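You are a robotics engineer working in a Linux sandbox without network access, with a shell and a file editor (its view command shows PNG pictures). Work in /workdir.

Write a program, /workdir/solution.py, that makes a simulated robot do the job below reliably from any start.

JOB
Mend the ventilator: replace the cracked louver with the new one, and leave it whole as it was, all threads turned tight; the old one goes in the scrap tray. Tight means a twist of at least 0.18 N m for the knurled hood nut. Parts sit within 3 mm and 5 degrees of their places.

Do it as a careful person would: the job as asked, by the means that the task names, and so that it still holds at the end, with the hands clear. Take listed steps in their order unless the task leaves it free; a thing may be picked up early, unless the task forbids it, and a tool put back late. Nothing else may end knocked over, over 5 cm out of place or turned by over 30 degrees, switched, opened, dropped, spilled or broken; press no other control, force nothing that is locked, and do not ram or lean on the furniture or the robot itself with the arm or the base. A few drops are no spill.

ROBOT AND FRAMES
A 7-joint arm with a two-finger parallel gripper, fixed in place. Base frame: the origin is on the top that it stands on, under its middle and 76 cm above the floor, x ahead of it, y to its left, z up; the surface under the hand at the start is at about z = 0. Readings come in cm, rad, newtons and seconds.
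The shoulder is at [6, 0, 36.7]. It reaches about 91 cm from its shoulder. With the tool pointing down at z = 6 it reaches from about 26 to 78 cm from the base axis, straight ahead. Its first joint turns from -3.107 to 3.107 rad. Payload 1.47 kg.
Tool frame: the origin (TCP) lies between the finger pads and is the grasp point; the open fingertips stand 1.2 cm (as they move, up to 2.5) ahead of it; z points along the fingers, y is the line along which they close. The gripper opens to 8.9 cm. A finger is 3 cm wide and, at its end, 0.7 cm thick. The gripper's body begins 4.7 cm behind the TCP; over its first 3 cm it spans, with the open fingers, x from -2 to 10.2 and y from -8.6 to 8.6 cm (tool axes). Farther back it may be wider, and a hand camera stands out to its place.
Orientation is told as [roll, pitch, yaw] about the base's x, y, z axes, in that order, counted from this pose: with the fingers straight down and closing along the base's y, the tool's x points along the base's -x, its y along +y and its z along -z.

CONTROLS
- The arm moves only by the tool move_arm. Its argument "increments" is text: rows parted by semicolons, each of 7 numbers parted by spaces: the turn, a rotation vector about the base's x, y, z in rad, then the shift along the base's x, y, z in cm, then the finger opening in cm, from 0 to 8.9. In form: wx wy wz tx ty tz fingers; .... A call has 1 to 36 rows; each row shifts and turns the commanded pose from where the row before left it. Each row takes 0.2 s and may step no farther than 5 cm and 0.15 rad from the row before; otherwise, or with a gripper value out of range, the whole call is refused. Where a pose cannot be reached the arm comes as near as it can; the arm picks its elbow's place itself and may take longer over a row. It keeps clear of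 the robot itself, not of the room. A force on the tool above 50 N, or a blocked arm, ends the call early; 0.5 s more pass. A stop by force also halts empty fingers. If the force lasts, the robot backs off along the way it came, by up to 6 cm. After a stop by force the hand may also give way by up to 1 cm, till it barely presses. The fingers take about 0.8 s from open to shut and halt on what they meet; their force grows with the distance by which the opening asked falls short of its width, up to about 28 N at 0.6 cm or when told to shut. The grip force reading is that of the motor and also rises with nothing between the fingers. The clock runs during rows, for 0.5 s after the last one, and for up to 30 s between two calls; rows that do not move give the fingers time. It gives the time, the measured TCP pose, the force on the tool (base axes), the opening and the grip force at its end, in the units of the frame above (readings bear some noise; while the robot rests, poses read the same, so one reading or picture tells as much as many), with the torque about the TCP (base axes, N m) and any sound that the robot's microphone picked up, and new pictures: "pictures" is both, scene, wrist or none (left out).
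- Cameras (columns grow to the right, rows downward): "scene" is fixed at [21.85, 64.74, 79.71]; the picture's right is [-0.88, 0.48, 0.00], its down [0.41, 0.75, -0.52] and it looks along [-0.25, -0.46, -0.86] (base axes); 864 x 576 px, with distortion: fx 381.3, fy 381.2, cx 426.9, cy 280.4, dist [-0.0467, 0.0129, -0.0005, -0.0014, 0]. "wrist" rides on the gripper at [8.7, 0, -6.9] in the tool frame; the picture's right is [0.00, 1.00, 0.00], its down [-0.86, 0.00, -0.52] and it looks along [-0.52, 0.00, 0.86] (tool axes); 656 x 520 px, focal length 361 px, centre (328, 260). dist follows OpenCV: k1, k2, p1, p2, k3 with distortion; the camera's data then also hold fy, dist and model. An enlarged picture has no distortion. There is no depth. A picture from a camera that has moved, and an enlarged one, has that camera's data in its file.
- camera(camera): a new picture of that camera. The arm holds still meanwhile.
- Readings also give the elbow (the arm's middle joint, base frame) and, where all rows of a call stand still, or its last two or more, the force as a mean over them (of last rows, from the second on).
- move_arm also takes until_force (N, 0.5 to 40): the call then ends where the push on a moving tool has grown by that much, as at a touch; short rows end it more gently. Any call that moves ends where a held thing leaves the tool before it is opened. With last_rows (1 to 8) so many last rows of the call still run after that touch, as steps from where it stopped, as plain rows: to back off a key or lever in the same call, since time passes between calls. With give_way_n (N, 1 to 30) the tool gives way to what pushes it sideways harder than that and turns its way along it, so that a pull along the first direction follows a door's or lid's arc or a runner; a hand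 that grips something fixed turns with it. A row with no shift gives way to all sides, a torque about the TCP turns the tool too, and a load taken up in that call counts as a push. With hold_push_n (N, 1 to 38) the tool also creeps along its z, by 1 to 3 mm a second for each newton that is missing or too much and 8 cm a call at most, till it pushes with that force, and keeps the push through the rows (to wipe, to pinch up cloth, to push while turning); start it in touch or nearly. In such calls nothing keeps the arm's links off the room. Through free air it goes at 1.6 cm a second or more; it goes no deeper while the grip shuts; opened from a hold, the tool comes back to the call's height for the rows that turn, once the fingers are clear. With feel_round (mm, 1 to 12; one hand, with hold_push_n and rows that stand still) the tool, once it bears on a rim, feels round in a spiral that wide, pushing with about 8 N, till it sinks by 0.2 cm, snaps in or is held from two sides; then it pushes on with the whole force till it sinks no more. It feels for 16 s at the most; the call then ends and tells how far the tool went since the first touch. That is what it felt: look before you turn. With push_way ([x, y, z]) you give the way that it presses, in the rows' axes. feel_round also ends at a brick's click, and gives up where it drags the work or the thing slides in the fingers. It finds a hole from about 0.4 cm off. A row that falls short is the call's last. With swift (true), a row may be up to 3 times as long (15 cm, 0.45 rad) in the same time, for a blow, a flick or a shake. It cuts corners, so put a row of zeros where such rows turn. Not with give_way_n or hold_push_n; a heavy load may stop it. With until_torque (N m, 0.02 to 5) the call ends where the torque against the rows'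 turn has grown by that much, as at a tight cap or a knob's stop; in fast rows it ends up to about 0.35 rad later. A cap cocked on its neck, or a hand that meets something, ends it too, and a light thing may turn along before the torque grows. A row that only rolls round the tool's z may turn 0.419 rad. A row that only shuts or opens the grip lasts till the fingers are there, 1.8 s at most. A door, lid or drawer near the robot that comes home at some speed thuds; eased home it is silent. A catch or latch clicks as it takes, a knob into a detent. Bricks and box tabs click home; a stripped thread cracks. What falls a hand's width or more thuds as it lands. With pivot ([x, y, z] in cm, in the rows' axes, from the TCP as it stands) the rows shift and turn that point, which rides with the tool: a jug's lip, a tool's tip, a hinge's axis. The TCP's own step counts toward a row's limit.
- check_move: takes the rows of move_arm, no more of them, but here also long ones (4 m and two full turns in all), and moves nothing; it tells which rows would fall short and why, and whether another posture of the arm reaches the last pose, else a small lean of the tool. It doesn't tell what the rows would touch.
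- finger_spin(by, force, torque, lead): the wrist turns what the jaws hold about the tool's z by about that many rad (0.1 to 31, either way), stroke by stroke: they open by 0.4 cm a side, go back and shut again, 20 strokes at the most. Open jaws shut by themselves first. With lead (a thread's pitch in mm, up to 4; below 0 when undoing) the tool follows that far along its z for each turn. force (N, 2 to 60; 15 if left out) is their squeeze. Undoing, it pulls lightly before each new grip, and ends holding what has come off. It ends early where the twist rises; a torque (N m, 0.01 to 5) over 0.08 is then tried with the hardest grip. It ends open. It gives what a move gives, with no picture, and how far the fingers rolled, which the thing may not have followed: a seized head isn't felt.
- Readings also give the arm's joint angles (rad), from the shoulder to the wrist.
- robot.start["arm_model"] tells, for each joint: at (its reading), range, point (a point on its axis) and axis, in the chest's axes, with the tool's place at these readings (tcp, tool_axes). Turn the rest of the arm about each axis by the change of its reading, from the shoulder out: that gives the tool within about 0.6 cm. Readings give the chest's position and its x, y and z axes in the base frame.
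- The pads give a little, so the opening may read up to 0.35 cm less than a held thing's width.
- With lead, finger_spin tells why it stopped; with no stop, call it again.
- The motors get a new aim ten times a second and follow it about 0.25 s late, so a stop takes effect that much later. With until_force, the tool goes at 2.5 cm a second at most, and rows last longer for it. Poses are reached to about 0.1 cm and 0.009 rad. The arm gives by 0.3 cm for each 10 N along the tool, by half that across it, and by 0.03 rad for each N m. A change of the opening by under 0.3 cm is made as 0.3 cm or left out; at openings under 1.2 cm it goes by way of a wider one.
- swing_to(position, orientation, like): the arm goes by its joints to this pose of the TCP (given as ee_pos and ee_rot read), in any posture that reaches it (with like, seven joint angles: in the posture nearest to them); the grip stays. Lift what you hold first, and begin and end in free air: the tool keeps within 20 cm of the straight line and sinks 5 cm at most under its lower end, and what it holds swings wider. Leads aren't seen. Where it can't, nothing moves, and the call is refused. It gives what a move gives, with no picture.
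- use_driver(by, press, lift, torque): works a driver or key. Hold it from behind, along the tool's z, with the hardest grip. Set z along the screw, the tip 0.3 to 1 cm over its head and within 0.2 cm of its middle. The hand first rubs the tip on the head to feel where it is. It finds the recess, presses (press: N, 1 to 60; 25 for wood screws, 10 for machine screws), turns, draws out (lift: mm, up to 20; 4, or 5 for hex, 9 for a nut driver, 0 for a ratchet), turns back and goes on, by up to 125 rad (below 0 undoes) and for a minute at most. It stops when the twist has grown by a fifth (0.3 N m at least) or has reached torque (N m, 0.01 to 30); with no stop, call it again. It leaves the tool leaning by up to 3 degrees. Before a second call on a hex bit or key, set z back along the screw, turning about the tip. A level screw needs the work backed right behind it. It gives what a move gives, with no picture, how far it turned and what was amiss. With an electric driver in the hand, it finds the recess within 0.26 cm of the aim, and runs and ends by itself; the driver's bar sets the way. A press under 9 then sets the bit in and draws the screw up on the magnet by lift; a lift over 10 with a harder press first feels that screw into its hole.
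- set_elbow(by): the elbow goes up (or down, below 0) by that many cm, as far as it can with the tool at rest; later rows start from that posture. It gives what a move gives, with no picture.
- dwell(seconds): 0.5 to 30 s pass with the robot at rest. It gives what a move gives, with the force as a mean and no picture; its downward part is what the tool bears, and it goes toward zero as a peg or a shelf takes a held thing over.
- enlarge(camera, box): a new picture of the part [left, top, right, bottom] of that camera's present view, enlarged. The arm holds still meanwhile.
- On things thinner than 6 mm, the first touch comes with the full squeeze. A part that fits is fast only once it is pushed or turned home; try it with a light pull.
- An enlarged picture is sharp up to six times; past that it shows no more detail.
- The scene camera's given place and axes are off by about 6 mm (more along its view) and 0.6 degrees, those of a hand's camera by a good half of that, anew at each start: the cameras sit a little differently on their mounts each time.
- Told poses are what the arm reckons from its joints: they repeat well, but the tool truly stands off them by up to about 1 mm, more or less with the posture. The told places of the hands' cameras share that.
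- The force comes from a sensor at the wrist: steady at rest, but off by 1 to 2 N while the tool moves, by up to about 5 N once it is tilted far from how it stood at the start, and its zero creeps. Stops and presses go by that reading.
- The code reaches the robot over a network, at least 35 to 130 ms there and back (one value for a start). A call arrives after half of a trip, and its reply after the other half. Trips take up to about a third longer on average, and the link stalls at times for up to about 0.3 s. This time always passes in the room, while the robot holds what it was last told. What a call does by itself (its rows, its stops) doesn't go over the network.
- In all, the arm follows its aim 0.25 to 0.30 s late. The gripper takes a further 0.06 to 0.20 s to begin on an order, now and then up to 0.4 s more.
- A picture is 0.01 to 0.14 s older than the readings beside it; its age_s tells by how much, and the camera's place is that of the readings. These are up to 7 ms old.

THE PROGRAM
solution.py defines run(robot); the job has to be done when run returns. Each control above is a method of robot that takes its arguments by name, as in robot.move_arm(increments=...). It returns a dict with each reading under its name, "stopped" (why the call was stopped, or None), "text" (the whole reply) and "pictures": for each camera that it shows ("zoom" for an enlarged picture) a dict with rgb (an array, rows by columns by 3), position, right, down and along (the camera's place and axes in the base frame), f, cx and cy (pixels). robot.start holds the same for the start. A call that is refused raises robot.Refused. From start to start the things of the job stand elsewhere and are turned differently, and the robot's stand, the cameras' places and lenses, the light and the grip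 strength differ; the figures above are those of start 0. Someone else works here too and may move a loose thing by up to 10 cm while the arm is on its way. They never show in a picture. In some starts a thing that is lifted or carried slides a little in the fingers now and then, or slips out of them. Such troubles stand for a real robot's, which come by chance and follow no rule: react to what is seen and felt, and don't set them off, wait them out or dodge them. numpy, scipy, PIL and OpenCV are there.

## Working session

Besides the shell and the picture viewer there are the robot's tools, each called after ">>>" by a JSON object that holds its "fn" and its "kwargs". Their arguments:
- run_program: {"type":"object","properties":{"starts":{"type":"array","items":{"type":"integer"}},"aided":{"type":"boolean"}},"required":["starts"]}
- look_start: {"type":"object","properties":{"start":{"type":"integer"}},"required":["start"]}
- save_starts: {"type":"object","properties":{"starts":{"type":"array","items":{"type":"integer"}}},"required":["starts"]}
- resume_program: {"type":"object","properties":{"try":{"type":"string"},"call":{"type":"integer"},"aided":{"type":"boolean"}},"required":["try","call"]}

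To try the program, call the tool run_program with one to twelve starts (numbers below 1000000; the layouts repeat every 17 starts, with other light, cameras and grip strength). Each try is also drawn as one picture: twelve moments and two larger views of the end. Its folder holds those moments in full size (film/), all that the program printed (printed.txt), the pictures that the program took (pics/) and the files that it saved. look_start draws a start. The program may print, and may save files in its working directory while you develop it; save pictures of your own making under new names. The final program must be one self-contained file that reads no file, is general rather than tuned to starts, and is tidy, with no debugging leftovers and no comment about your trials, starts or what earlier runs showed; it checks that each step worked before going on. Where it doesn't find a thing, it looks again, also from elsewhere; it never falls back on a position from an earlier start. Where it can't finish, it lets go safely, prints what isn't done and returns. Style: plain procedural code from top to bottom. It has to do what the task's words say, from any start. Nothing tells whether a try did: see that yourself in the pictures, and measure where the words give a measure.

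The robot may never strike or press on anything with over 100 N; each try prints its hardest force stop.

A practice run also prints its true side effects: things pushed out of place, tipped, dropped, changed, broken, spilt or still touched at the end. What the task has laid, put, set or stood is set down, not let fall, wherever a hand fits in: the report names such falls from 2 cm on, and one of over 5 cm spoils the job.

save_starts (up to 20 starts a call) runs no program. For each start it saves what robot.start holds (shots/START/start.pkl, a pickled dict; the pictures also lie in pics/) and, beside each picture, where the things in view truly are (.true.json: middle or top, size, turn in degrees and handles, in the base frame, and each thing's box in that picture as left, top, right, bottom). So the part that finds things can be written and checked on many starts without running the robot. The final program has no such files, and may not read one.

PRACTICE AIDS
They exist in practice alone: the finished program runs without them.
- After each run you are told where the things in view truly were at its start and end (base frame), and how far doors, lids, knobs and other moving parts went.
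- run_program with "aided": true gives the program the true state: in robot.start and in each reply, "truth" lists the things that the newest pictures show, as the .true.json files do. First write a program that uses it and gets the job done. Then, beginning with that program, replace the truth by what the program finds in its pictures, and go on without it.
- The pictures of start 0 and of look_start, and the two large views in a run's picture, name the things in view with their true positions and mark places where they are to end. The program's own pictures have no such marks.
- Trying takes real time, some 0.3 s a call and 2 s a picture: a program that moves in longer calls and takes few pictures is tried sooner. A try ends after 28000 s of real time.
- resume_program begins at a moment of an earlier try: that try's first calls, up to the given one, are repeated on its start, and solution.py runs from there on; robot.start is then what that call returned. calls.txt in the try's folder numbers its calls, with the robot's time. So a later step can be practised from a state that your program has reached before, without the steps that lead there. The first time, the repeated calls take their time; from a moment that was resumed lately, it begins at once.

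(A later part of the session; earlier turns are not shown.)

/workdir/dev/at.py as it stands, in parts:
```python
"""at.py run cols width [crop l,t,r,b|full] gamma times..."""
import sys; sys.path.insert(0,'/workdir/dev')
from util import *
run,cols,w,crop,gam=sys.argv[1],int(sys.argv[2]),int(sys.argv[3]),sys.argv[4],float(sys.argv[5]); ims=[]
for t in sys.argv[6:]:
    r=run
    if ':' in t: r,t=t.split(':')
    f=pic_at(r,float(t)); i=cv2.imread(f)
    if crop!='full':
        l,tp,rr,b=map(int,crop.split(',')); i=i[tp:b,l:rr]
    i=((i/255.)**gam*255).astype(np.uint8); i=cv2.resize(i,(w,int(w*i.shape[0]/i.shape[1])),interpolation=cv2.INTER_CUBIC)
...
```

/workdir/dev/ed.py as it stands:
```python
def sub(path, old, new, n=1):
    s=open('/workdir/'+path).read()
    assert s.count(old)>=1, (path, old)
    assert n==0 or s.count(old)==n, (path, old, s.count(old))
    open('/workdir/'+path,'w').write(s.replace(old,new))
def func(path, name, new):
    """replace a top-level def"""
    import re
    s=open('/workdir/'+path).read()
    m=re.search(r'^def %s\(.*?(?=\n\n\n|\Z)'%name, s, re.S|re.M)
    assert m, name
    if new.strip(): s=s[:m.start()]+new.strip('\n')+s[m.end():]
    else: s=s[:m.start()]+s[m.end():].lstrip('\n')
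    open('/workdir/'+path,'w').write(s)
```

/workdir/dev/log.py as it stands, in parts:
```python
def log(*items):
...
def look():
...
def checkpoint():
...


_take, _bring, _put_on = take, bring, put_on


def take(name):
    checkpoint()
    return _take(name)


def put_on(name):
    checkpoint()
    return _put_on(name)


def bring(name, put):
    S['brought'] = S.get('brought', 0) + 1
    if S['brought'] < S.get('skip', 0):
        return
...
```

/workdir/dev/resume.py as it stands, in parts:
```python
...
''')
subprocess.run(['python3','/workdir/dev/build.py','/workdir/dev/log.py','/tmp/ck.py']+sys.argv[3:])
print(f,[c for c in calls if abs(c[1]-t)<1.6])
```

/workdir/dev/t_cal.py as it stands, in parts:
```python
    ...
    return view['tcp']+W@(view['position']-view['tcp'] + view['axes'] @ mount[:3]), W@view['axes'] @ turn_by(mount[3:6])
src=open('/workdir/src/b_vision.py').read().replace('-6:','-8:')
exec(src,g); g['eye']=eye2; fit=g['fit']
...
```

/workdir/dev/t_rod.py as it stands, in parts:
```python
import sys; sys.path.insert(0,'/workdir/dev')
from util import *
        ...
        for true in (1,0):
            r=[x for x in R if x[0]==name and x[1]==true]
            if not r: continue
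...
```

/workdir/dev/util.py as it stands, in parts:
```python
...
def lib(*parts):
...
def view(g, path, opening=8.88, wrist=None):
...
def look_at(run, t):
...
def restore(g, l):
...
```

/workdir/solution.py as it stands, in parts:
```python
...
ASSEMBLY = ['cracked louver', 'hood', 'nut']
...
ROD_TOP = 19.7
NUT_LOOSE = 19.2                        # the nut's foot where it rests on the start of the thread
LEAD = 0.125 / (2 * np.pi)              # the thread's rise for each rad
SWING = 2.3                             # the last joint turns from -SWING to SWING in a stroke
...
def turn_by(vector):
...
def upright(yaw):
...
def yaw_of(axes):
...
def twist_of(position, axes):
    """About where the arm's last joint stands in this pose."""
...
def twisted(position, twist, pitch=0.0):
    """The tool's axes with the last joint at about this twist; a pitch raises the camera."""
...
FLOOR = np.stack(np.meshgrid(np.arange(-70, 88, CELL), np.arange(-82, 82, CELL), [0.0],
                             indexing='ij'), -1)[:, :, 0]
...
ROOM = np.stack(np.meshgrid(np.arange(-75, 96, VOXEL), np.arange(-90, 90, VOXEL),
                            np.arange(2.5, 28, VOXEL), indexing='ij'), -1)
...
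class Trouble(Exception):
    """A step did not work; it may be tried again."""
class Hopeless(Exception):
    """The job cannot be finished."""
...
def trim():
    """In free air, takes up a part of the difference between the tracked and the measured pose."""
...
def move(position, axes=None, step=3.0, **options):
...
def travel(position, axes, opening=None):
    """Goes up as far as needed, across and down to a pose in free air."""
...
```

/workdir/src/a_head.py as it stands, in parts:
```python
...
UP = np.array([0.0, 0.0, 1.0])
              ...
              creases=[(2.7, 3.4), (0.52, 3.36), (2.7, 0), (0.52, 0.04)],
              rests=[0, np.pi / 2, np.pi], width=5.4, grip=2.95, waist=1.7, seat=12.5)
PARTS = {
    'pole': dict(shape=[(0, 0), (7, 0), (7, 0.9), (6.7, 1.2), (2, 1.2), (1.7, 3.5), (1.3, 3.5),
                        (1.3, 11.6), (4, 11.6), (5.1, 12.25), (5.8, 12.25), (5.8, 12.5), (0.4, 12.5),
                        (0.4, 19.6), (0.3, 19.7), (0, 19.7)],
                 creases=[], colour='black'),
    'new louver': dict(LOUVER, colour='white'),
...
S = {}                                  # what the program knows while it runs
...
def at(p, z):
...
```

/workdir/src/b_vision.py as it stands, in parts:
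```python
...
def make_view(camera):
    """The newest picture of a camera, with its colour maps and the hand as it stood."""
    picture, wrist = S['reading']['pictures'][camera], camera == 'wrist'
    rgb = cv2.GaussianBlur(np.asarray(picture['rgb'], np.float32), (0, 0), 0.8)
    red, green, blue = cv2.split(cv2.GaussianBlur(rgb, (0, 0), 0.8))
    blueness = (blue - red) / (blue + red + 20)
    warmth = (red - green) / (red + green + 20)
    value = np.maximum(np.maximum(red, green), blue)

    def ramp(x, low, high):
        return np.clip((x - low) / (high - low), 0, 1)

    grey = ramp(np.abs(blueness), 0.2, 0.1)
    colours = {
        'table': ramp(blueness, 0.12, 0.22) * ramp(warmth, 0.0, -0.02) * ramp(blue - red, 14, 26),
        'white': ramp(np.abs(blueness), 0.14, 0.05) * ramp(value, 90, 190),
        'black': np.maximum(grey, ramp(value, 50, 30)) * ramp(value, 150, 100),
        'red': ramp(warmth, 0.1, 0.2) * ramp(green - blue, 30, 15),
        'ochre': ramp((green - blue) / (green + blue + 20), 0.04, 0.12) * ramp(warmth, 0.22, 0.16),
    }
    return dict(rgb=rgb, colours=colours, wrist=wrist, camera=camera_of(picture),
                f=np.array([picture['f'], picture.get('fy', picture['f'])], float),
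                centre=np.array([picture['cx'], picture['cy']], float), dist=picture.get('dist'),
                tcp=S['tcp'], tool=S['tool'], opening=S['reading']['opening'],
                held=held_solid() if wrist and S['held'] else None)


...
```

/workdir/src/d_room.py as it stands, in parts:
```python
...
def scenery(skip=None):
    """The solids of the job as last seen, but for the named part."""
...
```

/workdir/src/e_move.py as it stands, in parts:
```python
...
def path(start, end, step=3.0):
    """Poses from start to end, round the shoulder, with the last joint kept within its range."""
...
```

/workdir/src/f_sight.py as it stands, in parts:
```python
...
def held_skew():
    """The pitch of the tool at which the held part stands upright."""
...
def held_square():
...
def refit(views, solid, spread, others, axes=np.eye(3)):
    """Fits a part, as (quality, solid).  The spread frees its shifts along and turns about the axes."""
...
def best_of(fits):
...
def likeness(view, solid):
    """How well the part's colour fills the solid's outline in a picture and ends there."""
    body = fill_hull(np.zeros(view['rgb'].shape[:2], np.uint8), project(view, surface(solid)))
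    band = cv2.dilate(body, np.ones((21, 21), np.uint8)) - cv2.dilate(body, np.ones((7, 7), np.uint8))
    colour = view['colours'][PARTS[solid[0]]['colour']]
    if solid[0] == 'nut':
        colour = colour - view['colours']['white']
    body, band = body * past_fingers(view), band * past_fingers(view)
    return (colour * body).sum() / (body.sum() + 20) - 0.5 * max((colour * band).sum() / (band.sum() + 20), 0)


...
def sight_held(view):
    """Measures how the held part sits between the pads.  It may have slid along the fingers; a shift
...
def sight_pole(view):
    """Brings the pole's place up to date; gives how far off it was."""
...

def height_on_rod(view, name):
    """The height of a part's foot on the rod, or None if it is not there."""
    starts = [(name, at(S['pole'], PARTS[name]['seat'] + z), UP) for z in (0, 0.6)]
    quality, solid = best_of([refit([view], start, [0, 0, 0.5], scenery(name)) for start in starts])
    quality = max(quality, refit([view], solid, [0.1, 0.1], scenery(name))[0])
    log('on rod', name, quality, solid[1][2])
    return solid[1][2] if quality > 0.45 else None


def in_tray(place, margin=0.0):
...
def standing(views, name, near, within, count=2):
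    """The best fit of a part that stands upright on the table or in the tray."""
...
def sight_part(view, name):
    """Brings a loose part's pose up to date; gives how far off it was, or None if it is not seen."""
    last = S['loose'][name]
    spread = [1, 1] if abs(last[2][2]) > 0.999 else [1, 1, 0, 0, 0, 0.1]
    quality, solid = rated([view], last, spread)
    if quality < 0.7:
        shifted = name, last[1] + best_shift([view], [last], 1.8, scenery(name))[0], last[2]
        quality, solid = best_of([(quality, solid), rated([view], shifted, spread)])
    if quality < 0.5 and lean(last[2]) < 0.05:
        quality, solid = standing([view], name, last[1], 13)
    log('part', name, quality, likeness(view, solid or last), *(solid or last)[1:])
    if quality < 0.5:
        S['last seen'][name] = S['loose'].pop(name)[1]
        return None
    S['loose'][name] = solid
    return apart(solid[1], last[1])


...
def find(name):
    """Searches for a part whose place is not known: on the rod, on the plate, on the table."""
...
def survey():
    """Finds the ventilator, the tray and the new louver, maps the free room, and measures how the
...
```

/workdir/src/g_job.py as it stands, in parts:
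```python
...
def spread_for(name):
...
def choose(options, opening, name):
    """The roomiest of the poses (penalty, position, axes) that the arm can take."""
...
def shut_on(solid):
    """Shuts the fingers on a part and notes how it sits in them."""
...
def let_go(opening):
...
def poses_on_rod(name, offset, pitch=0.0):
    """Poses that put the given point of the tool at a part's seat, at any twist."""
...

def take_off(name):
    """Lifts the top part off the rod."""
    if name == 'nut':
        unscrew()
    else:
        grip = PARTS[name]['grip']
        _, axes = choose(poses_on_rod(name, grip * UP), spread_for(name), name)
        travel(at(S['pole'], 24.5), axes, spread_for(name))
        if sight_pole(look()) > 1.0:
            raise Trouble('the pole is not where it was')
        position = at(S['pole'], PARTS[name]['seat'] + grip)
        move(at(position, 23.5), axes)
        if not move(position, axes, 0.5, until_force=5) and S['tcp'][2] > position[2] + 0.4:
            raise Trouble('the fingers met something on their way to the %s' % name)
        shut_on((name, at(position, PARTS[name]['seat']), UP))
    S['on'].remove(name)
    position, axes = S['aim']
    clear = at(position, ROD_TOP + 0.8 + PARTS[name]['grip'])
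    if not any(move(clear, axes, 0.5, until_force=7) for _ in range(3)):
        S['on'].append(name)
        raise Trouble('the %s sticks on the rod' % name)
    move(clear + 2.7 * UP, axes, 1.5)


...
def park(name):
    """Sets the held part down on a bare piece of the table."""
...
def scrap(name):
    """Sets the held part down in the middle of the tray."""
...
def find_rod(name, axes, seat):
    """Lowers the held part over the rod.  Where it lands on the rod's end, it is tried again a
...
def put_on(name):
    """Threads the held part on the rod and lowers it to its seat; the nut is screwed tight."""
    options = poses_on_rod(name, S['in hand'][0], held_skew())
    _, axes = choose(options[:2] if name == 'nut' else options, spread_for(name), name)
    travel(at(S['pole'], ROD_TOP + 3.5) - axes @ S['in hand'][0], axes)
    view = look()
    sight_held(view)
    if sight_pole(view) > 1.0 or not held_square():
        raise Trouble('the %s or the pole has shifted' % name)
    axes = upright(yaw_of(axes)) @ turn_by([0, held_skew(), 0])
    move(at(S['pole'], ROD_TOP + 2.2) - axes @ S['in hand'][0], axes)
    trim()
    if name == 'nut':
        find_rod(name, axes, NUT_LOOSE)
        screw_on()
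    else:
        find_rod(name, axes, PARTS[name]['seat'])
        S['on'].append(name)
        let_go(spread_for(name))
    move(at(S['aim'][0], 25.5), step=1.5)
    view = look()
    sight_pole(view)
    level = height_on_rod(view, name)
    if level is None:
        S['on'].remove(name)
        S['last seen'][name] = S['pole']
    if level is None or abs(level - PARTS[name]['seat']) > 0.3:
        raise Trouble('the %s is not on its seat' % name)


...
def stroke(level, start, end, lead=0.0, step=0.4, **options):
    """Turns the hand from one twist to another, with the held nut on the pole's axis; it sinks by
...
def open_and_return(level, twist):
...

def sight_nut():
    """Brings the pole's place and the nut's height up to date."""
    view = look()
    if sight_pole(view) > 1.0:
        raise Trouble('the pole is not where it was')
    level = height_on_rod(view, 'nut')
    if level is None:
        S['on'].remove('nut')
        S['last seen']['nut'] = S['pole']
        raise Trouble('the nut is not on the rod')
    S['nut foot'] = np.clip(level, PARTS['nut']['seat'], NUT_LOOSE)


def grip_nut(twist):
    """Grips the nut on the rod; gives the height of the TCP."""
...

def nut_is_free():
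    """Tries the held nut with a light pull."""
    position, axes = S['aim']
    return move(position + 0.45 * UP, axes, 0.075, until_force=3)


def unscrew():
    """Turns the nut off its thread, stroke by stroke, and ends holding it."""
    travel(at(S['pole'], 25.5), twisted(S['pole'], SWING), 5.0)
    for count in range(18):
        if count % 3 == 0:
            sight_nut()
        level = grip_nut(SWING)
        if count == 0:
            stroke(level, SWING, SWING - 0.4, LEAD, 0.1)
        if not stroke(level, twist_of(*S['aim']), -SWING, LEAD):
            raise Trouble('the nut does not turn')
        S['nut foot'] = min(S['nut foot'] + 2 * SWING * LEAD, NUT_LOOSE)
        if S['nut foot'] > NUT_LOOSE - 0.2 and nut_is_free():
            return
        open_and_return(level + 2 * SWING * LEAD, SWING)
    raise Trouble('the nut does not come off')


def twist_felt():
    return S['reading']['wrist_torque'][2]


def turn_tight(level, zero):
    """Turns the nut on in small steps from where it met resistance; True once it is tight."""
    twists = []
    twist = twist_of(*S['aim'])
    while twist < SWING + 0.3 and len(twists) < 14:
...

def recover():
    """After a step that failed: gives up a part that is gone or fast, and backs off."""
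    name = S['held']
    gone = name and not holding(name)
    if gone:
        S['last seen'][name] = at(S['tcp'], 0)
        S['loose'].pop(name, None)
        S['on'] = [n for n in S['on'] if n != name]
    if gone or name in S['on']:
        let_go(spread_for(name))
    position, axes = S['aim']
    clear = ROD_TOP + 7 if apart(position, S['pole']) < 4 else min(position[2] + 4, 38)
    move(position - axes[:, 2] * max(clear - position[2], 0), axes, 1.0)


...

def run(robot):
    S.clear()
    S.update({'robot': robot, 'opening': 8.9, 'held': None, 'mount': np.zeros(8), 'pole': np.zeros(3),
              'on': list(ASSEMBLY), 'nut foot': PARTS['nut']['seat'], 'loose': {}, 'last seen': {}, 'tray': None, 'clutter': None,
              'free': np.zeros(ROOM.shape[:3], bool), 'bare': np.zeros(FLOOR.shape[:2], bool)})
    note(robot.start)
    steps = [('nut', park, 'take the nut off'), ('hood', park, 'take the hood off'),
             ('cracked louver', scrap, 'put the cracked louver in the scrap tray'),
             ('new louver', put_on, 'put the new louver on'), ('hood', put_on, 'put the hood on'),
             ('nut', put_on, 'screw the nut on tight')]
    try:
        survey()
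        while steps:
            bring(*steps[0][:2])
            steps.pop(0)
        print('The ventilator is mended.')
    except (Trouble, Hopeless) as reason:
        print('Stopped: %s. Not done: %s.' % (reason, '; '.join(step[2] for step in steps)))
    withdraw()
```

```bash
cd /workdir && sed -i "s/r=\[x for x in R if x\[0\]==name and x\[1\]==true\]/r=[x for x in R if x[0]==name and x[1]==true and not (x[4]=='114' and x[5]>430 and not true)]/" dev/t_rod.py && python3 dev/t_rod.py | tail -3; for s in 108 109 110 111 112 113 114 115 116 117; do echo == $s; grep -E "TROUBLE|park \[|spots|tumbled" runs/018_start$s/log.txt | cut -c1-220; done
```

```text
nut 0 20
   by q [(0.4, -0.71, '117', 168, 24), (0.36, -0.74, '117', 376, 26), (0.35, -0.57, '110', 167, 25), (0.34, -0.87, '111', 284, 25), (0.34, -0.71, '112', 164, 24)]
   by l [(0.35, -0.57, '110', 167, 25), (0.34, -0.71, '112', 164, 24), (0.4, -0.71, '117', 168, 24), (0.33, -0.72, '115', 168, 25), (0.36, -0.74, '117', 376, 26)]
== 108
153 park [42.00 44.00 0.00] 1.00 0.01
181 park [30.00 22.00 0.00] 0.55 0.00
285 TROUBLE the nut is not where it was [42.06 44.22 7.79] 5.81 None
304 spots [[0.64 47.00 51.00 0.00] [0.65 43.00 25.50 0.00] [0.55 53.00 29.00 0.00] [0.49 44.50 31.00 0.00] [0.50 53.50 25.00 0.00] [0.53 8.00 16.00 0.00]]
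313 tumbled nut [[0.84 47.70 51.50 1.40 0.00 0.00 1.00] [0.51 47.80 51.40 1.70 -0.02 -0.71 0.71] [0.49 47.80 51.40 1.70 0.38 -0.60 0.71] [0.49 47.80 51.40 1.70 -0.10 -0.70 0.71] [0.47 47.80 51.50 1.70 0.58 -0.41 0.71]]
== 109
146 park [42.00 6.00 0.00] 1.00 0.00
176 park [66.00 8.00 0.00] 0.59 16.41
179 TROUBLE the hood left the fingers [65.99 8.08 18.45] 0.00 stopped in row 1: the held thing left the tool; the commanded pose is now the measured one
196 spots [[1.02 65.50 8.50 0.00] [0.84 59.00 -31.50 0.00] [0.40 69.50 8.50 0.00] [0.37 67.50 5.00 0.00] [0.35 67.50 12.00 0.00] [0.36 27.00 -11.00 0.00]]
213 tumbled hood [[0.40 65.90 8.40 2.50 0.00 0.00 1.00] [0.25 65.70 8.80 1.60 -0.41 0.56 -0.72] [0.22 66.40 8.80 1.60 0.34 0.61 -0.72] [0.20 65.50 8.60 1.60 -0.61 0.35 -0.72] [0.20 65.50 8.50 1.60 -0.70 0.01 -0.72]]
236 park [36.00 -6.00 0.00] 0.60 0.02
347 TROUBLE the nut is not where it was [41.96 5.97 7.84] 6.08 None
== 110
154 park [-6.00 58.00 0.00] 1.00 0.00
182 park [32.00 60.00 0.00] 0.56 2.30
227 TROUBLE the new louver is not where it was [23.61 50.27 7.42] 7.97 None
246 spots [[1.05 28.50 49.50 0.00] [0.83 31.50 57.50 0.00] [0.79 23.50 33.00 0.00] [0.60 36.00 36.00 0.00] [0.65 49.50 42.50 0.00] [0.62 56.00 22.50 0.00] [0.19 8.50 49.50 12.50]]
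258 tumbled new louver [[0.69 28.70 49.30 1.70 0.00 0.00 1.00] [0.69 28.70 49.30 1.70 0.00 0.00 -1.00] [0.34 28.80 50.20 2.70 0.04 1.00 0.00] [0.31 29.00 50.10 2.70 -0.45 -0.89 0.00] [0.30 28.30 50.10 2.70 -0.52 0.85 0.0
264 TROUBLE the new louver is not where it was [28.41 51.04 7.68] 7.97 None
282 spots [[1.05 28.50 49.50 0.00] [0.70 30.50 58.50 0.00] [0.67 28.00 34.00 0.00] [0.66 23.00 33.00 0.00] [0.60 36.00 36.00 0.00] [0.60 56.00 22.50 0.00] [0.19 7.50 49.50 12.50]]
293 tumbled new louver [[0.81 28.80 49.30 1.70 0.00 0.00 1.00] [0.81 28.80 49.30 1.70 0.00 0.00 -1.00] [0.35 28.80 50.20 2.70 0.06 1.00 0.00] [0.31 28.30 50.10 2.70 -0.52 0.85 0.00] [0.30 28.20 49.80 2.70 -0.84 0.55 0.00
== 111
153 park [36.00 40.00 0.00] 1.00 0.05
182 park [40.00 54.00 0.00] 0.50 10.18
187 park [28.00 16.00 0.00] 0.50 0.04
== 112
151 park [42.00 -2.00 0.00] 1.00 0.03
178 park [64.00 4.00 0.00] 0.55 5.66
184 park [34.00 10.00 0.00] 0.54 0.29
300 TROUBLE the nut is not where it was [42.03 -2.00 7.78] 5.84 None
== 113
148 park [40.00 30.00 0.00] 1.00 0.00
176 park [44.00 44.00 0.00] 0.54 0.61
233 park [28.00 34.00 0.00] 0.92 0.18
250 tumbled new louver [[0.60 28.00 34.10 1.70 0.00 0.00 -1.00] [0.60 28.00 34.10 1.70 0.00 0.00 1.00] [0.27 28.70 33.80 2.70 0.88 -0.47 0.00] [0.27 28.90 34.60 2.70 0.85 0.53 0.00] [0.27 28.90 34.60 2.70 -0.85 -0.53 0.0
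== 114
166 park [36.00 36.00 0.00] 1.00 0.02
195 park [38.00 50.00 0.00] 0.54 5.41
198 park [22.00 38.00 0.00] 0.53 0.08
264 park [66.00 30.00 0.00] 1.00 33.21
270 park [34.00 12.00 0.00] 1.00 6.15
273 park [32.00 28.00 0.00] 1.00 0.01
438 TROUBLE the nut is not on the rod [49.40 22.25 21.36] 5.00 None
635 TROUBLE the nut is not on the rod [49.41 22.27 21.43] 5.00 None
== 115
154 park [38.00 46.00 0.00] 1.00 0.00
182 park [62.00 20.00 0.00] 0.53 0.00
== 116
157 park [60.00 22.00 0.00] 1.00 0.00
186 park [26.00 40.00 0.00] 0.51 0.00
243 TROUBLE the new louver left the fingers [31.50 24.55 7.96] 0.32 stopped in row 4: the held thing left the tool; the commanded pose is now the measured one
264 spots [[1.07 33.50 25.00 0.00] [0.70 27.00 39.50 0.00] [0.71 59.00 46.50 0.00] [0.40 50.50 37.50 12.50] [0.43 55.00 3.00 0.00] [0.53 69.00 3.50 0.00] [0.52 74.00 10.00 0.00]]
275 tumbled new louver [[0.61 33.50 25.10 1.70 0.00 0.00 1.00] [0.61 33.50 25.10 1.70 0.00 0.00 -1.00] [0.34 33.90 25.90 2.70 0.51 0.86 0.00] [0.33 33.20 25.90 2.70 0.46 -0.89 0.00] [0.33 33.50 26.10 2.70 0.00 1.00 0.00]
== 117
154 park [36.00 50.00 0.00] 1.00 0.00
182 park [60.00 26.00 0.00] 0.54 0.61
244 TROUBLE the new louver left the fingers [23.14 38.34 18.03] 1.52 stopped in row 4: the held thing left the tool; the commanded pose is now the measured one
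265 spots [[1.06 26.00 38.00 0.00] [0.85 56.50 27.00 0.00] [0.65 46.00 29.50 12.50] [0.60 42.50 19.50 0.00] [0.58 25.50 -1.00 0.00] [0.53 60.50 27.50 0.00] [0.42 33.50 9.50 0.00]]
276 tumbled new louver [[0.77 25.80 38.20 1.70 0.00 0.00 1.00] [0.77 25.80 38.20 1.70 0.00 0.00 -1.00] [0.39 25.80 39.20 2.70 -0.01 1.00 0.00] [0.32 25.50 38.90 2.70 0.53 -0.85 0.00] [0.32 26.30 39.00 2.70 0.52 0.86 0.00
312 TROUBLE the hood is not where it was [59.93 26.01 9.37] 5.81 None
339 park [60.00 26.00 0.00] 0.81 0.01
```

```bash
cd /workdir && sed -n '/STEP new louver/,/STEP hood put/p' runs/018_start110/log.txt | cut -c1-200; python3 dev/at.py 018_start110 3 520 full 0.8 227 254 258 264 293 298; sed -n '/STEP new louver/,/STEP hood put/p' runs/018_start113/log.txt | cut -c1-160
```

```text
223 STEP new louver put_on
227 part new louver 0.46 0.60 [28.76 49.27 0.00] [0.00 0.00 1.00]
227 TROUBLE the new louver is not where it was [23.61 50.27 7.42] 7.97 None
246 pole [9.38 50.01 0.00 0.00] 0.97
246 on rod new louver 0.20 13.00
246 on rod new louver 0.17 12.81
246 on rod new louver 0.02 13.10
246 spots [[1.05 28.50 49.50 0.00] [0.83 31.50 57.50 0.00] [0.79 23.50 33.00 0.00] [0.60 36.00 36.00 0.00] [0.65 49.50 42.50 0.00] [0.62 56.00 22.50 0.00] [0.19 8.50 49.50 12.50]]
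258 tumbled new louver [[0.69 28.70 49.30 1.70 0.00 0.00 1.00] [0.69 28.70 49.30 1.70 0.00 0.00 -1.00] [0.34 28.80 50.20 2.70 0.04 1.00 0.00] [0.31 29.00 50.10 2.70 -0.45 -0.89 0.00] [0.30 28.30 50.10
258   free 0.80 [28.73 49.36 1.81] [0.00 -0.01 1.00]
258   free 0.80 [28.73 49.36 1.81] [-0.00 0.01 -1.00]
258   free 0.36 [28.72 50.23 2.71] [0.01 1.00 -0.05]
258   free 0.30 [28.96 50.04 2.65] [-0.34 -0.94 -0.03]
264 part new louver 0.26 0.74 [30.96 59.83 0.00] [0.00 0.00 1.00]
264 TROUBLE the new louver is not where it was [28.41 51.04 7.68] 7.97 None
282 spots [[1.05 28.50 49.50 0.00] [0.70 30.50 58.50 0.00] [0.67 28.00 34.00 0.00] [0.66 23.00 33.00 0.00] [0.60 36.00 36.00 0.00] [0.60 56.00 22.50 0.00] [0.19 7.50 49.50 12.50]]
293 tumbled new louver [[0.81 28.80 49.30 1.70 0.00 0.00 1.00] [0.81 28.80 49.30 1.70 0.00 0.00 -1.00] [0.35 28.80 50.20 2.70 0.06 1.00 0.00] [0.31 28.30 50.10 2.70 -0.52 0.85 0.00] [0.30 28.20 49.80 
297 part new louver 0.70 0.56 [28.82 49.28 0.00] [0.00 0.00 1.00]
304   held? 0.53 0.31 [0.34 -0.00 4.75] [-0.15 0.00 -0.99]
304   held? 0.53 0.66 [0.42 -0.00 2.81] [-0.15 0.00 -0.99]
304   held? 0.66 0.64 [0.42 -0.00 2.82] [-0.15 0.00 -0.99]
304 held new louver 0.66 [0.42 -0.00 2.81] [-0.15 0.00 -0.99]
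310   held? 0.71 0.69 [0.41 -0.00 2.83] [-0.15 -0.00 -0.99]
310   held? 0.71 0.69 [0.41 -0.00 2.83] [-0.15 -0.00 -0.99]
310 held new louver 0.71 [0.42 -0.00 2.82] [-0.15 -0.00 -0.99]
310 pole [9.43 50.01 0.00 0.00] 0.82
318 find rod new louver [0.00 0.00] 0.08
322 pole [9.40 50.05 0.02 -0.11] 0.85
322 on rod new louver 0.95 12.69
322 STEP hood put_on
218 STEP new louver put_on
222 part new louver 0.58 0.72 [26.93 21.86 0.00] [0.00 0.00 1.00]
230   held? 0.72 0.74 [0.89 -0.00 2.73] [-0.44 0.00 -0.90]
230   held? 0.72 0.77 [0.89 0.00 2.73] [-0.43 0.00 -0.90]
230 held new louver 0.72 [0.83 -0.00 2.78] [-0.44 0.00 -0.90]
233 park [28.00 34.00 0.00] 0.92 0.18
238 set down new louver 0.09
242 part new louver 0.21 0.50 [27.42 33.78 0.00] [0.00 0.00 1.00]
250 tumbled new louver [[0.60 28.00 34.10 1.70 0.00 0.00 -1.00] [0.60 28.00 34.10 1.70 0.00 0.00 1.00] [0.27 28.70 33.80 2.70 0.88 -0.47 0.00] [0.27 28.90 34.60
250   free 0.75 [28.05 34.06 1.82] [0.01 0.00 -1.00]
250   free 0.76 [28.05 34.06 1.82] [-0.00 -0.00 1.00]
250   free 0.34 [28.63 33.75 2.46] [0.90 -0.42 -0.06]
250   free 0.34 [28.83 34.59 2.52] [0.83 0.55 -0.07]
254 part new louver 0.79 0.94 [28.05 34.06 0.12] [-0.00 -0.00 1.00]
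261   held? 0.72 0.73 [-0.02 -0.00 3.04] [-0.00 -0.00 -1.00]
261   held? 0.72 0.73 [-0.03 -0.00 3.05] [-0.00 0.00 -1.00]
261 held new louver 0.72 [-0.03 -0.00 3.05] [-0.00 -0.00 -1.00]
267   held? 0.72 0.73 [-0.02 -0.00 3.04] [-0.00 -0.00 -1.00]
267   held? 0.72 0.74 [-0.04 -0.00 3.04] [0.00 -0.00 -1.00]
267 held new louver 0.72 [-0.03 -0.00 3.04] [-0.00 -0.00 -1.00]
267 pole [53.20 16.31 0.00 0.00] 0.86
275 find rod new louver [0.00 0.00] 0.11
280 pole [53.22 16.27 -0.02 0.07] 0.85
280 on rod new louver 0.92 12.51
280 STEP hood put_on
```

View /tmp/m.png

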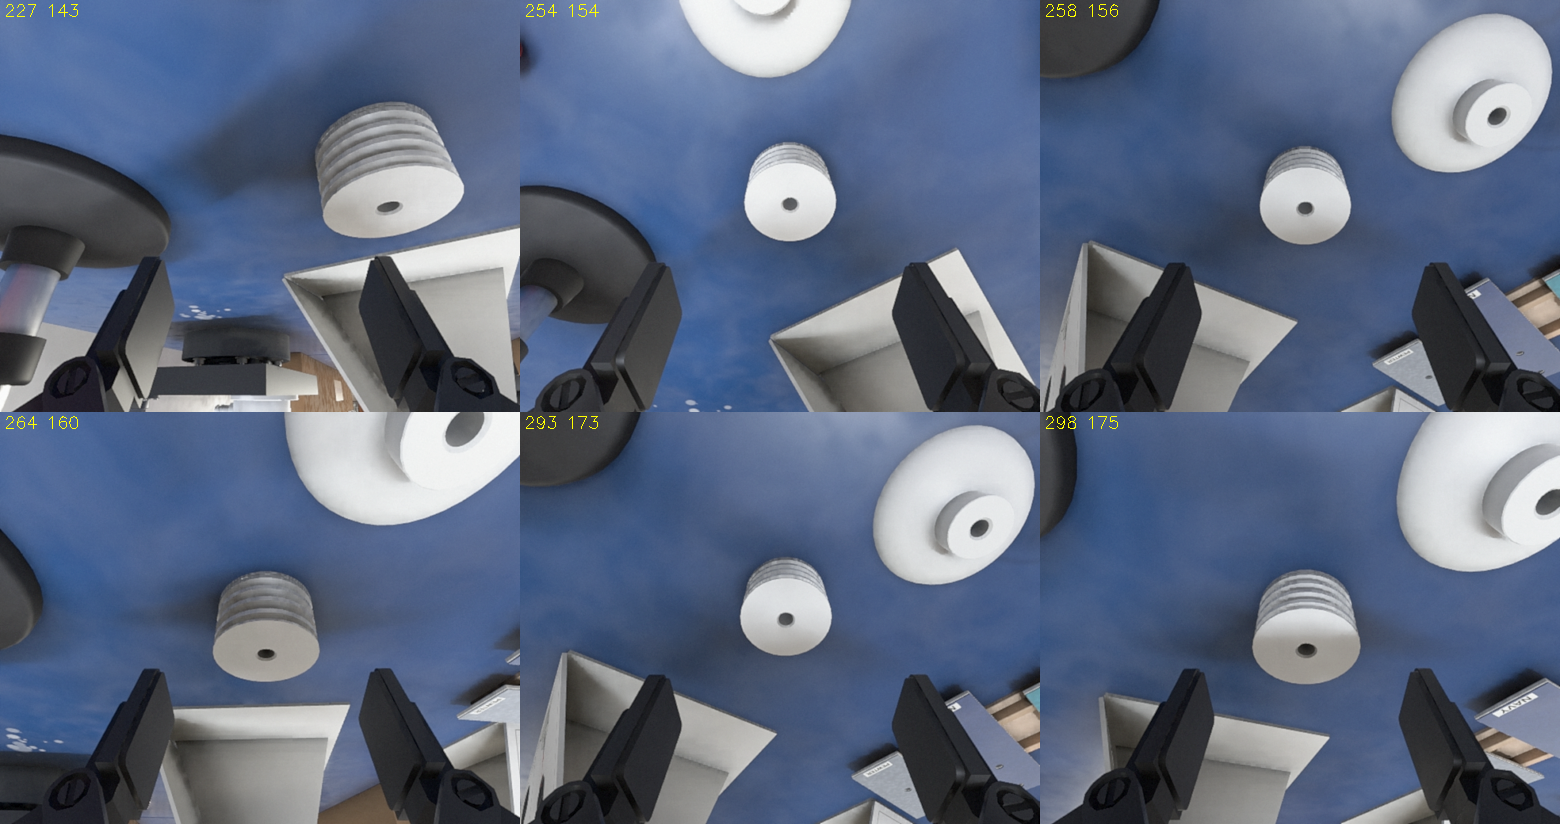

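```bash
cd /workdir && cp -r src /tmp/src_018 && cat > /tmp/e.py <<'EOF'
import sys; sys.path.insert(0,'/workdir/dev')
from ed import *
sub('src/b_vision.py',"""        'white': ramp(np.abs(blueness), 0.14, 0.05) * ramp(value, 90, 190),
""","""        'white': ramp(np.abs(blueness), 0.14, 0.05) * ramp(value, 90, 190),
        'pale': ramp(np.abs(blueness), 0.16, 0.08) * ramp(value, 55, 105),
""")
sub('src/f_sight.py',"""    colour = view['colours'][PARTS[solid[0]]['colour']]
    if solid[0] == 'nut':
        colour = colour - view['colours']['white']
""","""    maps = view['colours']
    colour = dict(white=maps['pale'], black=maps['black'] - maps['white'], ochre=maps['ochre'])[PARTS[solid[0]]['colour']]
""")
sub('src/a_head.py',"rests=[0, np.pi / 2, np.pi], width=5.4","rests=[0, np.pi / 2], width=5.4")
func('src/f_sight.py','height_on_rod','''
def height_on_rod(view, name):
    """The height of a part's foot on the rod, or None if it is not there."""
    starts = [(name, at(S['pole'], PARTS[name]['seat'] + z), UP) for z in (0, 0.6)]
    quality, solid = best_of([refit([view], start, [0, 0, 0.5], scenery(name)) for start in starts])
    quality = max(quality, refit([view], solid, [0.1, 0.1], scenery(name))[0])
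    log('on rod', name, quality, likeness(view, solid), solid[1][2])
    return solid[1][2] if quality + 0.4 * likeness(view, solid) > 0.58 else None
''')
EOF
python3 /tmp/e.py; cat > dev/t_part.py <<'EOF'
import sys; sys.path.insert(0,'/workdir/dev')
from util import *
g=lib(); S=g['S']
g['log']=lambda *a: print('   ',*[np.round(x,2) if not isinstance(x,str) else x for x in a])
for run,t,name,p in [('018_start110',227,'new louver',None),('018_start110',264,'new louver',None),('018_start110',297,'new louver',None),('018_start113',222,'new louver',None),('018_start113',242,'new louver',None),('018_start114',282,'new louver',None)]:
    v=restore(g,look_at(run,t)); print(run,t,list(S['loose']))
    if name in S['loose']: print(g['sight_part'](v,name))
EOF
python3 dev/t_part.py; python3 dev/t_rod.py | cut -c1-130; cat dev/t_like.py
```

```text
018_start110 227 ['new louver', 'nut', 'hood', 'cracked louver']
    part new louver 0.54 0.94 [28.76 49.27  0.  ] [0. 0. 1.]
6.231380684035928
018_start110 264 ['nut', 'hood', 'cracked louver', 'new louver']
    part new louver 0.72 0.84 [28.75 49.28  0.  ] [0. 0. 1.]
0.008662911395147885
018_start110 297 ['nut', 'hood', 'cracked louver', 'new louver']
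    part new louver 0.87 0.97 [28.82 49.28  0.  ] [0. 0. 1.]
0.053229416983364315
018_start113 222 ['new louver', 'nut', 'hood', 'cracked louver']
    part new louver 0.58 0.98 [26.93 21.86  0.  ] [0. 0. 1.]
0.11163609605460023
018_start113 242 ['nut', 'hood', 'cracked louver', 'new louver']
    part new louver 0.68 0.93 [27.96 34.02  0.  ] [0. 0. 1.]
0.054333519040859264
018_start114 282 ['nut', 'hood', 'cracked louver', 'new louver']
    part new louver 0.81 0.98 [31.96 27.97  0.  ] [0. 0. 1.]
0.06575256777744522
new louver 1 10
   by q [(0.71, 0.99, '116', 306, 26), (0.81, 0.99, '108', 252, 25), (0.82, 0.95, '115', 262, 25), (0.88, 0.97, '112', 264, 26), (
   by l [(0.93, 0.95, '109', 311, 25), (0.82, 0.95, '115', 262, 25), (0.88, 0.97, '112', 264, 26), (0.95, 0.98, '110', 322, 25), (
new louver 0 4
   by q [(0.18, 0.13, '110', 236, 38), (0.16, 0.13, '110', 241, 38), (0.02, 0.0, '110', 246, 38), (0.0, 0.0, '110', 227, 7)]
   by l [(0.18, 0.13, '110', 236, 38), (0.16, 0.13, '110', 241, 38), (0.0, 0.0, '110', 227, 7), (0.02, 0.0, '110', 246, 38)]
cracked louver 1 10
   by q [(0.87, 0.87, '114', 214, 24), (0.92, 0.89, '110', 196, 24), (0.92, 0.85, '113', 190, 25), (0.93, 0.83, '116', 200, 25), (
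   by l [(0.93, 0.83, '116', 200, 25), (0.92, 0.85, '113', 190, 25), (0.95, 0.86, '115', 196, 25), (0.93, 0.86, '117', 197, 24), (
hood 1 26
   by q [(0.62, 0.93, '114', 448, 38), (0.63, 0.95, '114', 646, 38), (0.67, 0.92, '114', 454, 38), (0.68, 0.95, '114', 443, 38), (
   by l [(0.87, 0.9, '112', 164, 24), (0.83, 0.9, '112', 295, 25), (0.92, 0.91, '108', 168, 24), (0.67, 0.92, '114', 454, 38), (0.
hood 0 20
   by q [(0.2, 0.4, '112', 264, 26), (0.19, 0.03, '112', 198, 24), (0.18, 0.08, '109', 251, 25), (0.18, 0.46, '109', 311, 25), (0.
   by l [(0.13, 0.51, '110', 322, 25), (0.11, 0.48, '114', 310, 26), (0.13, 0.47, '113', 280, 26), (0.18, 0.46, '109', 311, 25), (
nut 1 85
   by q [(0.44, 0.95, '114', 404, 22), (0.44, 0.99, '114', 438, 21), (0.45, 0.99, '114', 834, 21), (0.46, 0.99, '114', 635, 21), (
   by l [(0.84, 0.78, '113', 40, 26), (0.67, 0.89, '108', 471, 25), (0.65, 0.9, '115', 332, 22), (0.78, 0.91, '116', 40, 26), (0.5
nut 0 20
   by q [(0.4, -0.71, '117', 168, 24), (0.36, -0.74, '117', 376, 26), (0.35, -0.57, '110', 167, 25), (0.34, -0.87, '111', 284, 25)
   by l [(0.35, -0.57, '110', 167, 25), (0.34, -0.71, '112', 164, 24), (0.4, -0.71, '117', 168, 24), (0.33, -0.72, '115', 168, 25)
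import sys; sys.path.insert(0,'/workdir/dev')
from util import *
np.set_printoptions(suppress=True,precision=2,linewidth=200)
g=lib(); S=g['S']; globals().update({k:v for k,v in g.items() if not k.startswith('__')})
for run in sys.argv[1:]:
  print(run)
  for l in looks(run)[6:]:
    for n,s in l['loose'].items():
        if apart(l['ee_pos'],s[0])<3 and l['ee_pos'][2]<14 and not l['held'] and l['t']<480:
            v=restore(g,l); so=S['loose'][n]
            q,f=refit([v],so,[1,1],scenery(n))
            print('  %.0f'%l['t'],n,'%.2f'%q,'like %.2f'%likeness(v,f),f[1]-so[1], 'others',[(m,round(likeness(v,(m,f[1],UP)),2)) for m in ('nut','hood','new louver') if m!=n], '| nut on', [(m,round(likeness(v,('nut',o[1]+[.9,.6,0],UP)),2)) for m,o in S['loose'].items() if m!='nut' and in_picture(v,project(v,o[1]))])
```

```bash
cd /workdir && cat > /tmp/e.py <<'EOF'
import sys; sys.path.insert(0,'/workdir/dev')
from ed import *
J='src/g_job.py'
sub('src/f_sight.py',"""        quality, solid = standing([view], name, last[1], 13)
    log('part', name, quality, likeness(view, solid or last), *(solid or last)[1:])
    if quality < 0.5:
""","""        quality, solid = best_of([(quality, solid), standing([view], name, last[1], 13)])
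    log('part', name, quality, likeness(view, solid), *solid[1:])
    if quality < 0.42:
""")
func(J,'take_off','''
def bears_pole():
    return S['reading']['ft_force'][2] < -5


def lift_off(name):
    """Draws the held part up and off the rod."""
    position, axes = S['aim']
    clear = at(position, ROD_TOP + 0.8 + PARTS[name]['grip'])
    for _ in range(3):
        passed = move(clear, axes, 0.5, until_force=7)
        if bears_pole():
            break
        if passed:
            S['on'].remove(name)
            return move(clear + 2.7 * UP, axes, 1.5)
    move(position, axes, 0.3)
    raise Trouble('the %s sticks on the rod' % name)


def take_off(name):
    """Takes the top part off the rod."""
    if name == 'nut':
        unscrew()
    else:
        grip = PARTS[name]['grip']
        _, axes = choose(poses_on_rod(name, grip * UP), spread_for(name), name)
        travel(at(S['pole'], 24.5), axes, spread_for(name))
        if sight_pole(look()) > 1.0:
            raise Trouble('the pole is not where it was')
        position = at(S['pole'], PARTS[name]['seat'] + grip)
        move(at(position, 23.5), axes)
        if not move(position, axes, 0.5, until_force=5) and S['tcp'][2] > position[2] + 0.4:
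            raise Trouble('the fingers met something on their way to the %s' % name)
        shut_on((name, at(position, PARTS[name]['seat']), UP))
    lift_off(name)


def locate(name):
    if not S['held'] and name not in S['on'] and name not in S['loose']:
        find(name)
''')
func(J,'take','''
def take(name):
    """Takes a part from wherever it is, so that it is held about square."""
    for _ in range(5):
        locate(name)
        if not S['held']:
            (take_off if name in S['on'] else pick_up)(name)
        sight_held(look())
        if held_square():
            return
        park(name)
    raise Trouble('the %s cannot be gripped square' % name)
''')
func(J,'put_on','''
def put_on(name, seat):
    """Threads the held part on the rod and lowers it till its foot is at the seat."""
    options = poses_on_rod(name, S['in hand'][0], held_skew())
    _, axes = choose(options[:2] if name == 'nut' else options, spread_for(name), name)
    travel(at(S['pole'], ROD_TOP + 3.5) - axes @ S['in hand'][0], axes)
    view = look()
    sight_held(view)
    if sight_pole(view) > 1.0 or not held_square():
        raise Trouble('the %s or the pole has shifted' % name)
    axes = upright(yaw_of(axes)) @ turn_by([0, held_skew(), 0])
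    move(at(S['pole'], ROD_TOP + 2.2) - axes @ S['in hand'][0], axes)
    trim()
    find_rod(name, axes, seat)
    S['on'].append(name)


def sight_on_rod(name):
    """Brings the pole's place up to date and gives the height of a part's foot on the rod."""
    view = look()
    if sight_pole(view) > 1.0:
        raise Trouble('the pole is not where it was')
    level = height_on_rod(view, name)
    if level is None:
        S['on'].remove(name)
        S['last seen'][name] = S['pole']
        raise Trouble('the %s is not on the rod' % name)
    return level


def leave_seated(name):
    """Lets go of a part on the rod and checks from above that it is on its seat."""
    let_go(spread_for(name))
    move(at(S['aim'][0], 25.5), step=1.5)
    if abs(sight_on_rod(name) - PARTS[name]['seat']) > 0.3:
        raise Trouble('the %s is not on its seat' % name)
''')
func(J,'sight_nut','''
def sight_nut():
    S['nut foot'] = np.clip(sight_on_rod('nut'), PARTS['nut']['seat'], NUT_LOOSE)
''')
func(J,'nut_is_free','''
def nut_is_free():
    """Tries the held nut with a light pull; one that does not follow is eased back."""
    (position, axes), before = S['aim'], S['tcp'][2]
    move(position + 0.5 * UP, axes, 0.075, until_force=3.5)
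    log('pull', S['tcp'][2] - before, S['reading']['ft_force'], bool(S['reading']['stopped']))
    if S['tcp'][2] > before + 0.33 and not bears_pole():
        return True
    move(position, axes)
    return False
''')
func(J,'unscrew','''
def unscrew():
    """Turns the nut off its thread, stroke by stroke, and ends holding it.  Near the thread's end
    a stroke stops at any resistance, which would turn the pole along."""
    travel(at(S['pole'], 25.5), twisted(S['pole'], SWING), 5.0)
    stops = 0
    for count in range(18):
        if count % 3 == 0:
            sight_nut()
        level = grip_nut(SWING)
        if S['nut foot'] > NUT_LOOSE - 0.25:
            stops += not stroke(level, SWING, -SWING, LEAD, 0.15, until_torque=0.15)
        else:
            if count == 0:
                stroke(level, SWING, SWING - 0.4, LEAD, 0.1)
            stops += not stroke(level, twist_of(*S['aim']), -SWING, LEAD)
        rise = (SWING - twist_of(*S['aim'])) * LEAD
        S['nut foot'] = min(S['nut foot'] + rise, NUT_LOOSE)
        log('undo', S['nut foot'], stops, twist_felt())
        if S['nut foot'] > NUT_LOOSE - 0.25 and nut_is_free():
            return
        if stops > 2:
            break
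        open_and_return(level + rise, SWING)
    raise Trouble('the nut does not come off')
''')
func(J,'screw_on','''
def start_thread():
    """Gives the held nut its first turn and checks that the thread has taken it."""
    stroke(S['tcp'][2] - 0.03, twist_of(*S['aim']), SWING, LEAD, 0.14, until_torque=0.12)
    if nut_is_free():
        lift_off('nut')
        raise Trouble('the nut has not caught its thread')
    S['caught'] = True


def screw_down():
    """Turns the nut down its thread, stroke by stroke, and ends holding it once it is tight."""
    seat = PARTS['nut']['seat']
    for count in range(16):
        open_and_return(S['aim'][0][2], -SWING)
        if count % 3 == 0:
            sight_nut()
            if count and S['nut foot'] > NUT_LOOSE - 0.15:
                break
        zero = twist_felt()
        level = grip_nut(-SWING)
        step = 0.4 if S['nut foot'] > seat + 0.2 else 0.15
        if not stroke(level, -SWING, SWING, LEAD, step, until_torque=0.12) and turn_tight(S['tcp'][2], zero):
            S['caught'] = False
            return
        S['nut foot'] = max(S['nut foot'] - 2 * SWING * LEAD, seat)
    S['caught'] = False
    raise Trouble('the nut does not get tight')
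''')
sub(J,"""def recover():""","""def set_aside(name):
    take(name)
    park(name)


def discard(name):
    take(name)
    scrap(name)


def install(name):
    take(name)
    put_on(name, PARTS[name]['seat'])
    leave_seated(name)


def fasten(name):
    locate(name)
    if name in S['on'] and S['caught']:
        travel(at(S['pole'], 25.5), twisted(S['pole'], -SWING), 5.0)
    else:
        take(name)
        put_on(name, NUT_LOOSE)
        start_thread()
    screw_down()
    leave_seated(name)


def recover():""")
func(J,'bring','''
def persist(step, name):
    """Does a step with a part, trying again where it fails."""
    for attempt in range(10):
        try:
            if attempt:
                recover()
            return step(name)
        except Trouble as trouble:
            print('Trying again:', trouble)
            log('TROUBLE', trouble, S['tcp'], S['reading']['opening'], S['reading']['stopped'])
    raise Hopeless('the %s could not be brought to its place' % name)
''')
func(J,'run','''
def run(robot):
    S.clear()
    S.update({'robot': robot, 'opening': 8.9, 'held': None, 'mount': np.zeros(8), 'pole': np.zeros(3),
              'on': list(ASSEMBLY), 'nut foot': PARTS['nut']['seat'], 'caught': False, 'loose': {},
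              'last seen': {}, 'tray': None, 'clutter': None,
              'free': np.zeros(ROOM.shape[:3], bool), 'bare': np.zeros(FLOOR.shape[:2], bool)})
    note(robot.start)
    steps = [(set_aside, 'nut', 'take the nut off'),
             (set_aside, 'hood', 'take the hood off'),
             (discard, 'cracked louver', 'put the cracked louver in the scrap tray'),
             (install, 'new louver', 'put the new louver on'),
             (install, 'hood', 'put the hood on'),
             (fasten, 'nut', 'screw the nut on tight')]
    try:
        survey()
        while steps:
            persist(*steps[0][:2])
            steps.pop(0)
        print('The ventilator is mended.')
    except (Trouble, Hopeless) as reason:
        print('Stopped: %s. Not done: %s.' % (reason, '; '.join(step[2] for step in steps)))
    withdraw()
''')
s=open('/workdir/dev/log.py').read()
s=s[:s.index('_take, _bring')]+'''_take, _persist, _put_on, _note = take, persist, put_on, note


def note(reading):
    _note(reading)
    heard = [l for l in reading.get('text', '').split('\\n') if 'sound' in l or 'heard' in l or 'microphone' in l]
    if heard:
        log('SOUND', *heard)


def take(name):
    checkpoint()
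    return _take(name)


def put_on(name, seat):
    checkpoint()
    return _put_on(name, seat)


def persist(step, name):
    S['brought'] = S.get('brought', 0) + 1
    if S['brought'] < S.get('skip', 0):
        return
    log('STEP', name, step.__name__)
    return _persist(step, name)
'''
open('/workdir/dev/log.py','w').write(s)
EOF
python3 /tmp/e.py
cat > dev/x_spin.py <<'EOF'
def show(tag):
    r = S['reading']
    print(tag, '%.0f' % r['clock'], r['ee_pos'], 'F', r['ft_force'], 'T', r['wrist_torque'], 'op', r['opening'], (r['stopped'] or '')[:30])
def tr(names=('cover pole', 'knurled hood nut')):
    print('   truth', [(x['centre'], x['yaw']) for x in S['robot'].camera(camera='scene')['truth'] if x['name'] in names])
def experiment():
    S['aim'] = S['tcp'], S['tool']; S['opening'] = 0.0; S['pole'] = np.array([49.34, 21.99, 0])
    level = S['tcp'][2]
    tr()
    for k in range(3):
        stroke(level, twist_of(*S['aim']), -SWING, LEAD, 0.15, until_torque=0.15); show('turn'); tr()
        free = nut_is_free(); show('pull %s' % free); tr()
        if free: break
def withdraw(): pass
EOF
python3 dev/resume.py 018_start114 30 dev/x_spin.py; python3 -m pyflakes solution.py 2>&1 | head
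```

```text
/workdir/runs/018_start114/ck_0030.pkl [(13, 29.1), (14, 30.0)]
python3.13: No module named pyflakes
```

>>> {"fn": "resume_program", "kwargs": {"try": "018_start114", "call": 71, "aided": true}}

```text
start 114: the program ran to its end; ended at 166 s after 10 calls; force stops 0; side effects: wj hood nut is still touched; picture: runs/023_start114/film.png
truly, at the start (base frame, cm): cover pole middle [49.3, 21.9, 9.9], turned -120.0 degrees; louver middle [28.1, 21.6, 1.7], turned -66.0 degrees; rain hood middle [49.3, 21.9, 16.9], turned -120.0 degrees; knurled hood nut middle [49.3, 21.9, 19.7], turned -120.0 degrees; cracked louver middle [49.3, 21.9, 14.2], turned -120.0 degrees; scrap tray top [54.8, 42.1, 0.4], turned -135.0 degrees; cover pole leaflet middle [27.1, -13.5, 13.3], turned -146.0 degrees; grey canvas swatch middle [64.5, -4.1, 1.5], turned 135.0 degrees
truly, at the end (base frame, cm): cover pole middle [48.3, 21.7, 9.9], turned -111.0 degrees; louver middle [28.1, 21.6, 1.7], turned -66.0 degrees; rain hood middle [48.4, 21.7, 16.9], turned -107.0 degrees; knurled hood nut middle [49.4, 21.9, 24.9], turned -41.0 degrees; cracked louver middle [48.3, 21.6, 14.2], turned -121.0 degrees; scrap tray top [54.8, 42.1, 0.4], turned -135.0 degrees; scrap tray middle [54.8, 42.1, 1.4], turned -135.0 degrees; blue canvas swatch middle [70.5, 1.9, 1.5], turned 135.0 degrees; grey canvas swatch middle [64.5, -4.1, 1.5], turned 135.0 degrees; swatch rest middle [73.5, 4.9, 0.7], turned 135.0 degrees; teal canvas swatch middle [76.5, 7.9, 1.5], turned 135.0 degrees; yellow canvas swatch middle [82.5, 13.9, 1.5], turned 135.0 degrees
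   truth [([49.3, 21.9, 9.9], -119.0), ([49.3, 21.9, 20.4], 68.0)]
turn 155 [49.3, 21.95, 22.0] F [0.5, 0.3, -0.4] T [-0.04, 0.04, 0.01] op 3.32 stopped in row 4: the torque g
   truth [([49.2, 22.0, 9.9], -112.0), ([49.2, 22.0, 20.4], 74.0)]
pull False 157 [49.3, 21.95, 22.0] F [0.1, 0.1, -0.5] T [-0.01, 0.04, -0.03] op 3.32 
   truth [([49.2, 22.0, 9.9], -112.0), ([49.2, 22.0, 20.4], 74.0)]
turn 164 [49.32, 21.98, 26.06] F [0.1, 0.1, -0.5] T [-0.03, 0.01, 0.0] op 3.32 
   truth [([48.3, 21.7, 9.9], -111.0), ([49.4, 21.9, 24.4], -41.0)]
pull True 166 [49.36, 22.0, 26.55] F [0.2, -0.2, -0.6] T [0.02, 0.03, -0.01] op 3.32 
   truth [([48.3, 21.7, 9.9], -111.0), ([49.4, 21.9, 24.9], -41.0)]
Stopped: experiment over. Not done: take the nut off; take the hood off; put the cracked louver in the scrap tray; put the new louver on; put the hood on; screw the nut on tight.
```

```bash
cd /workdir && cat runs/023_start114/log.txt; cat runs/023_start114/calls.txt | tail -12; ls runs/023_start114 runs/023_start114/film runs/023_start114/pics
```

```text
156 pull 0.00 [0.20 0.10 -0.50] True
166 pull 0.49 [0.20 -0.20 -0.60] False
70 150.9 s move_arm
71 152.7 s move_arm
72 152.8 s camera
73 154.6 s move_arm
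74 154.7 s camera
75 156.2 s move_arm
76 157.0 s move_arm
77 157.1 s camera
78 163.9 s move_arm
79 164.0 s camera
80 166.1 s move_arm
81 166.2 s camera
runs/023_start114:
calls.txt
film
film.png
log.txt
pics
printed.txt
solution.py

runs/023_start114/film:
00_151s.png
01_153s.png
02_153s.png
03_155s.png
04_155s.png
05_157s.png
06_157s.png
07_164s.png
08_164s.png
09_166s.png
10_166s.png
11_166s.png

runs/023_start114/pics:
099_scene.json
099_scene.png
101_scene.json
101_scene.png
104_scene.json
104_scene.png
106_scene.json
106_scene.png
108_scene.json
108_scene.png
```

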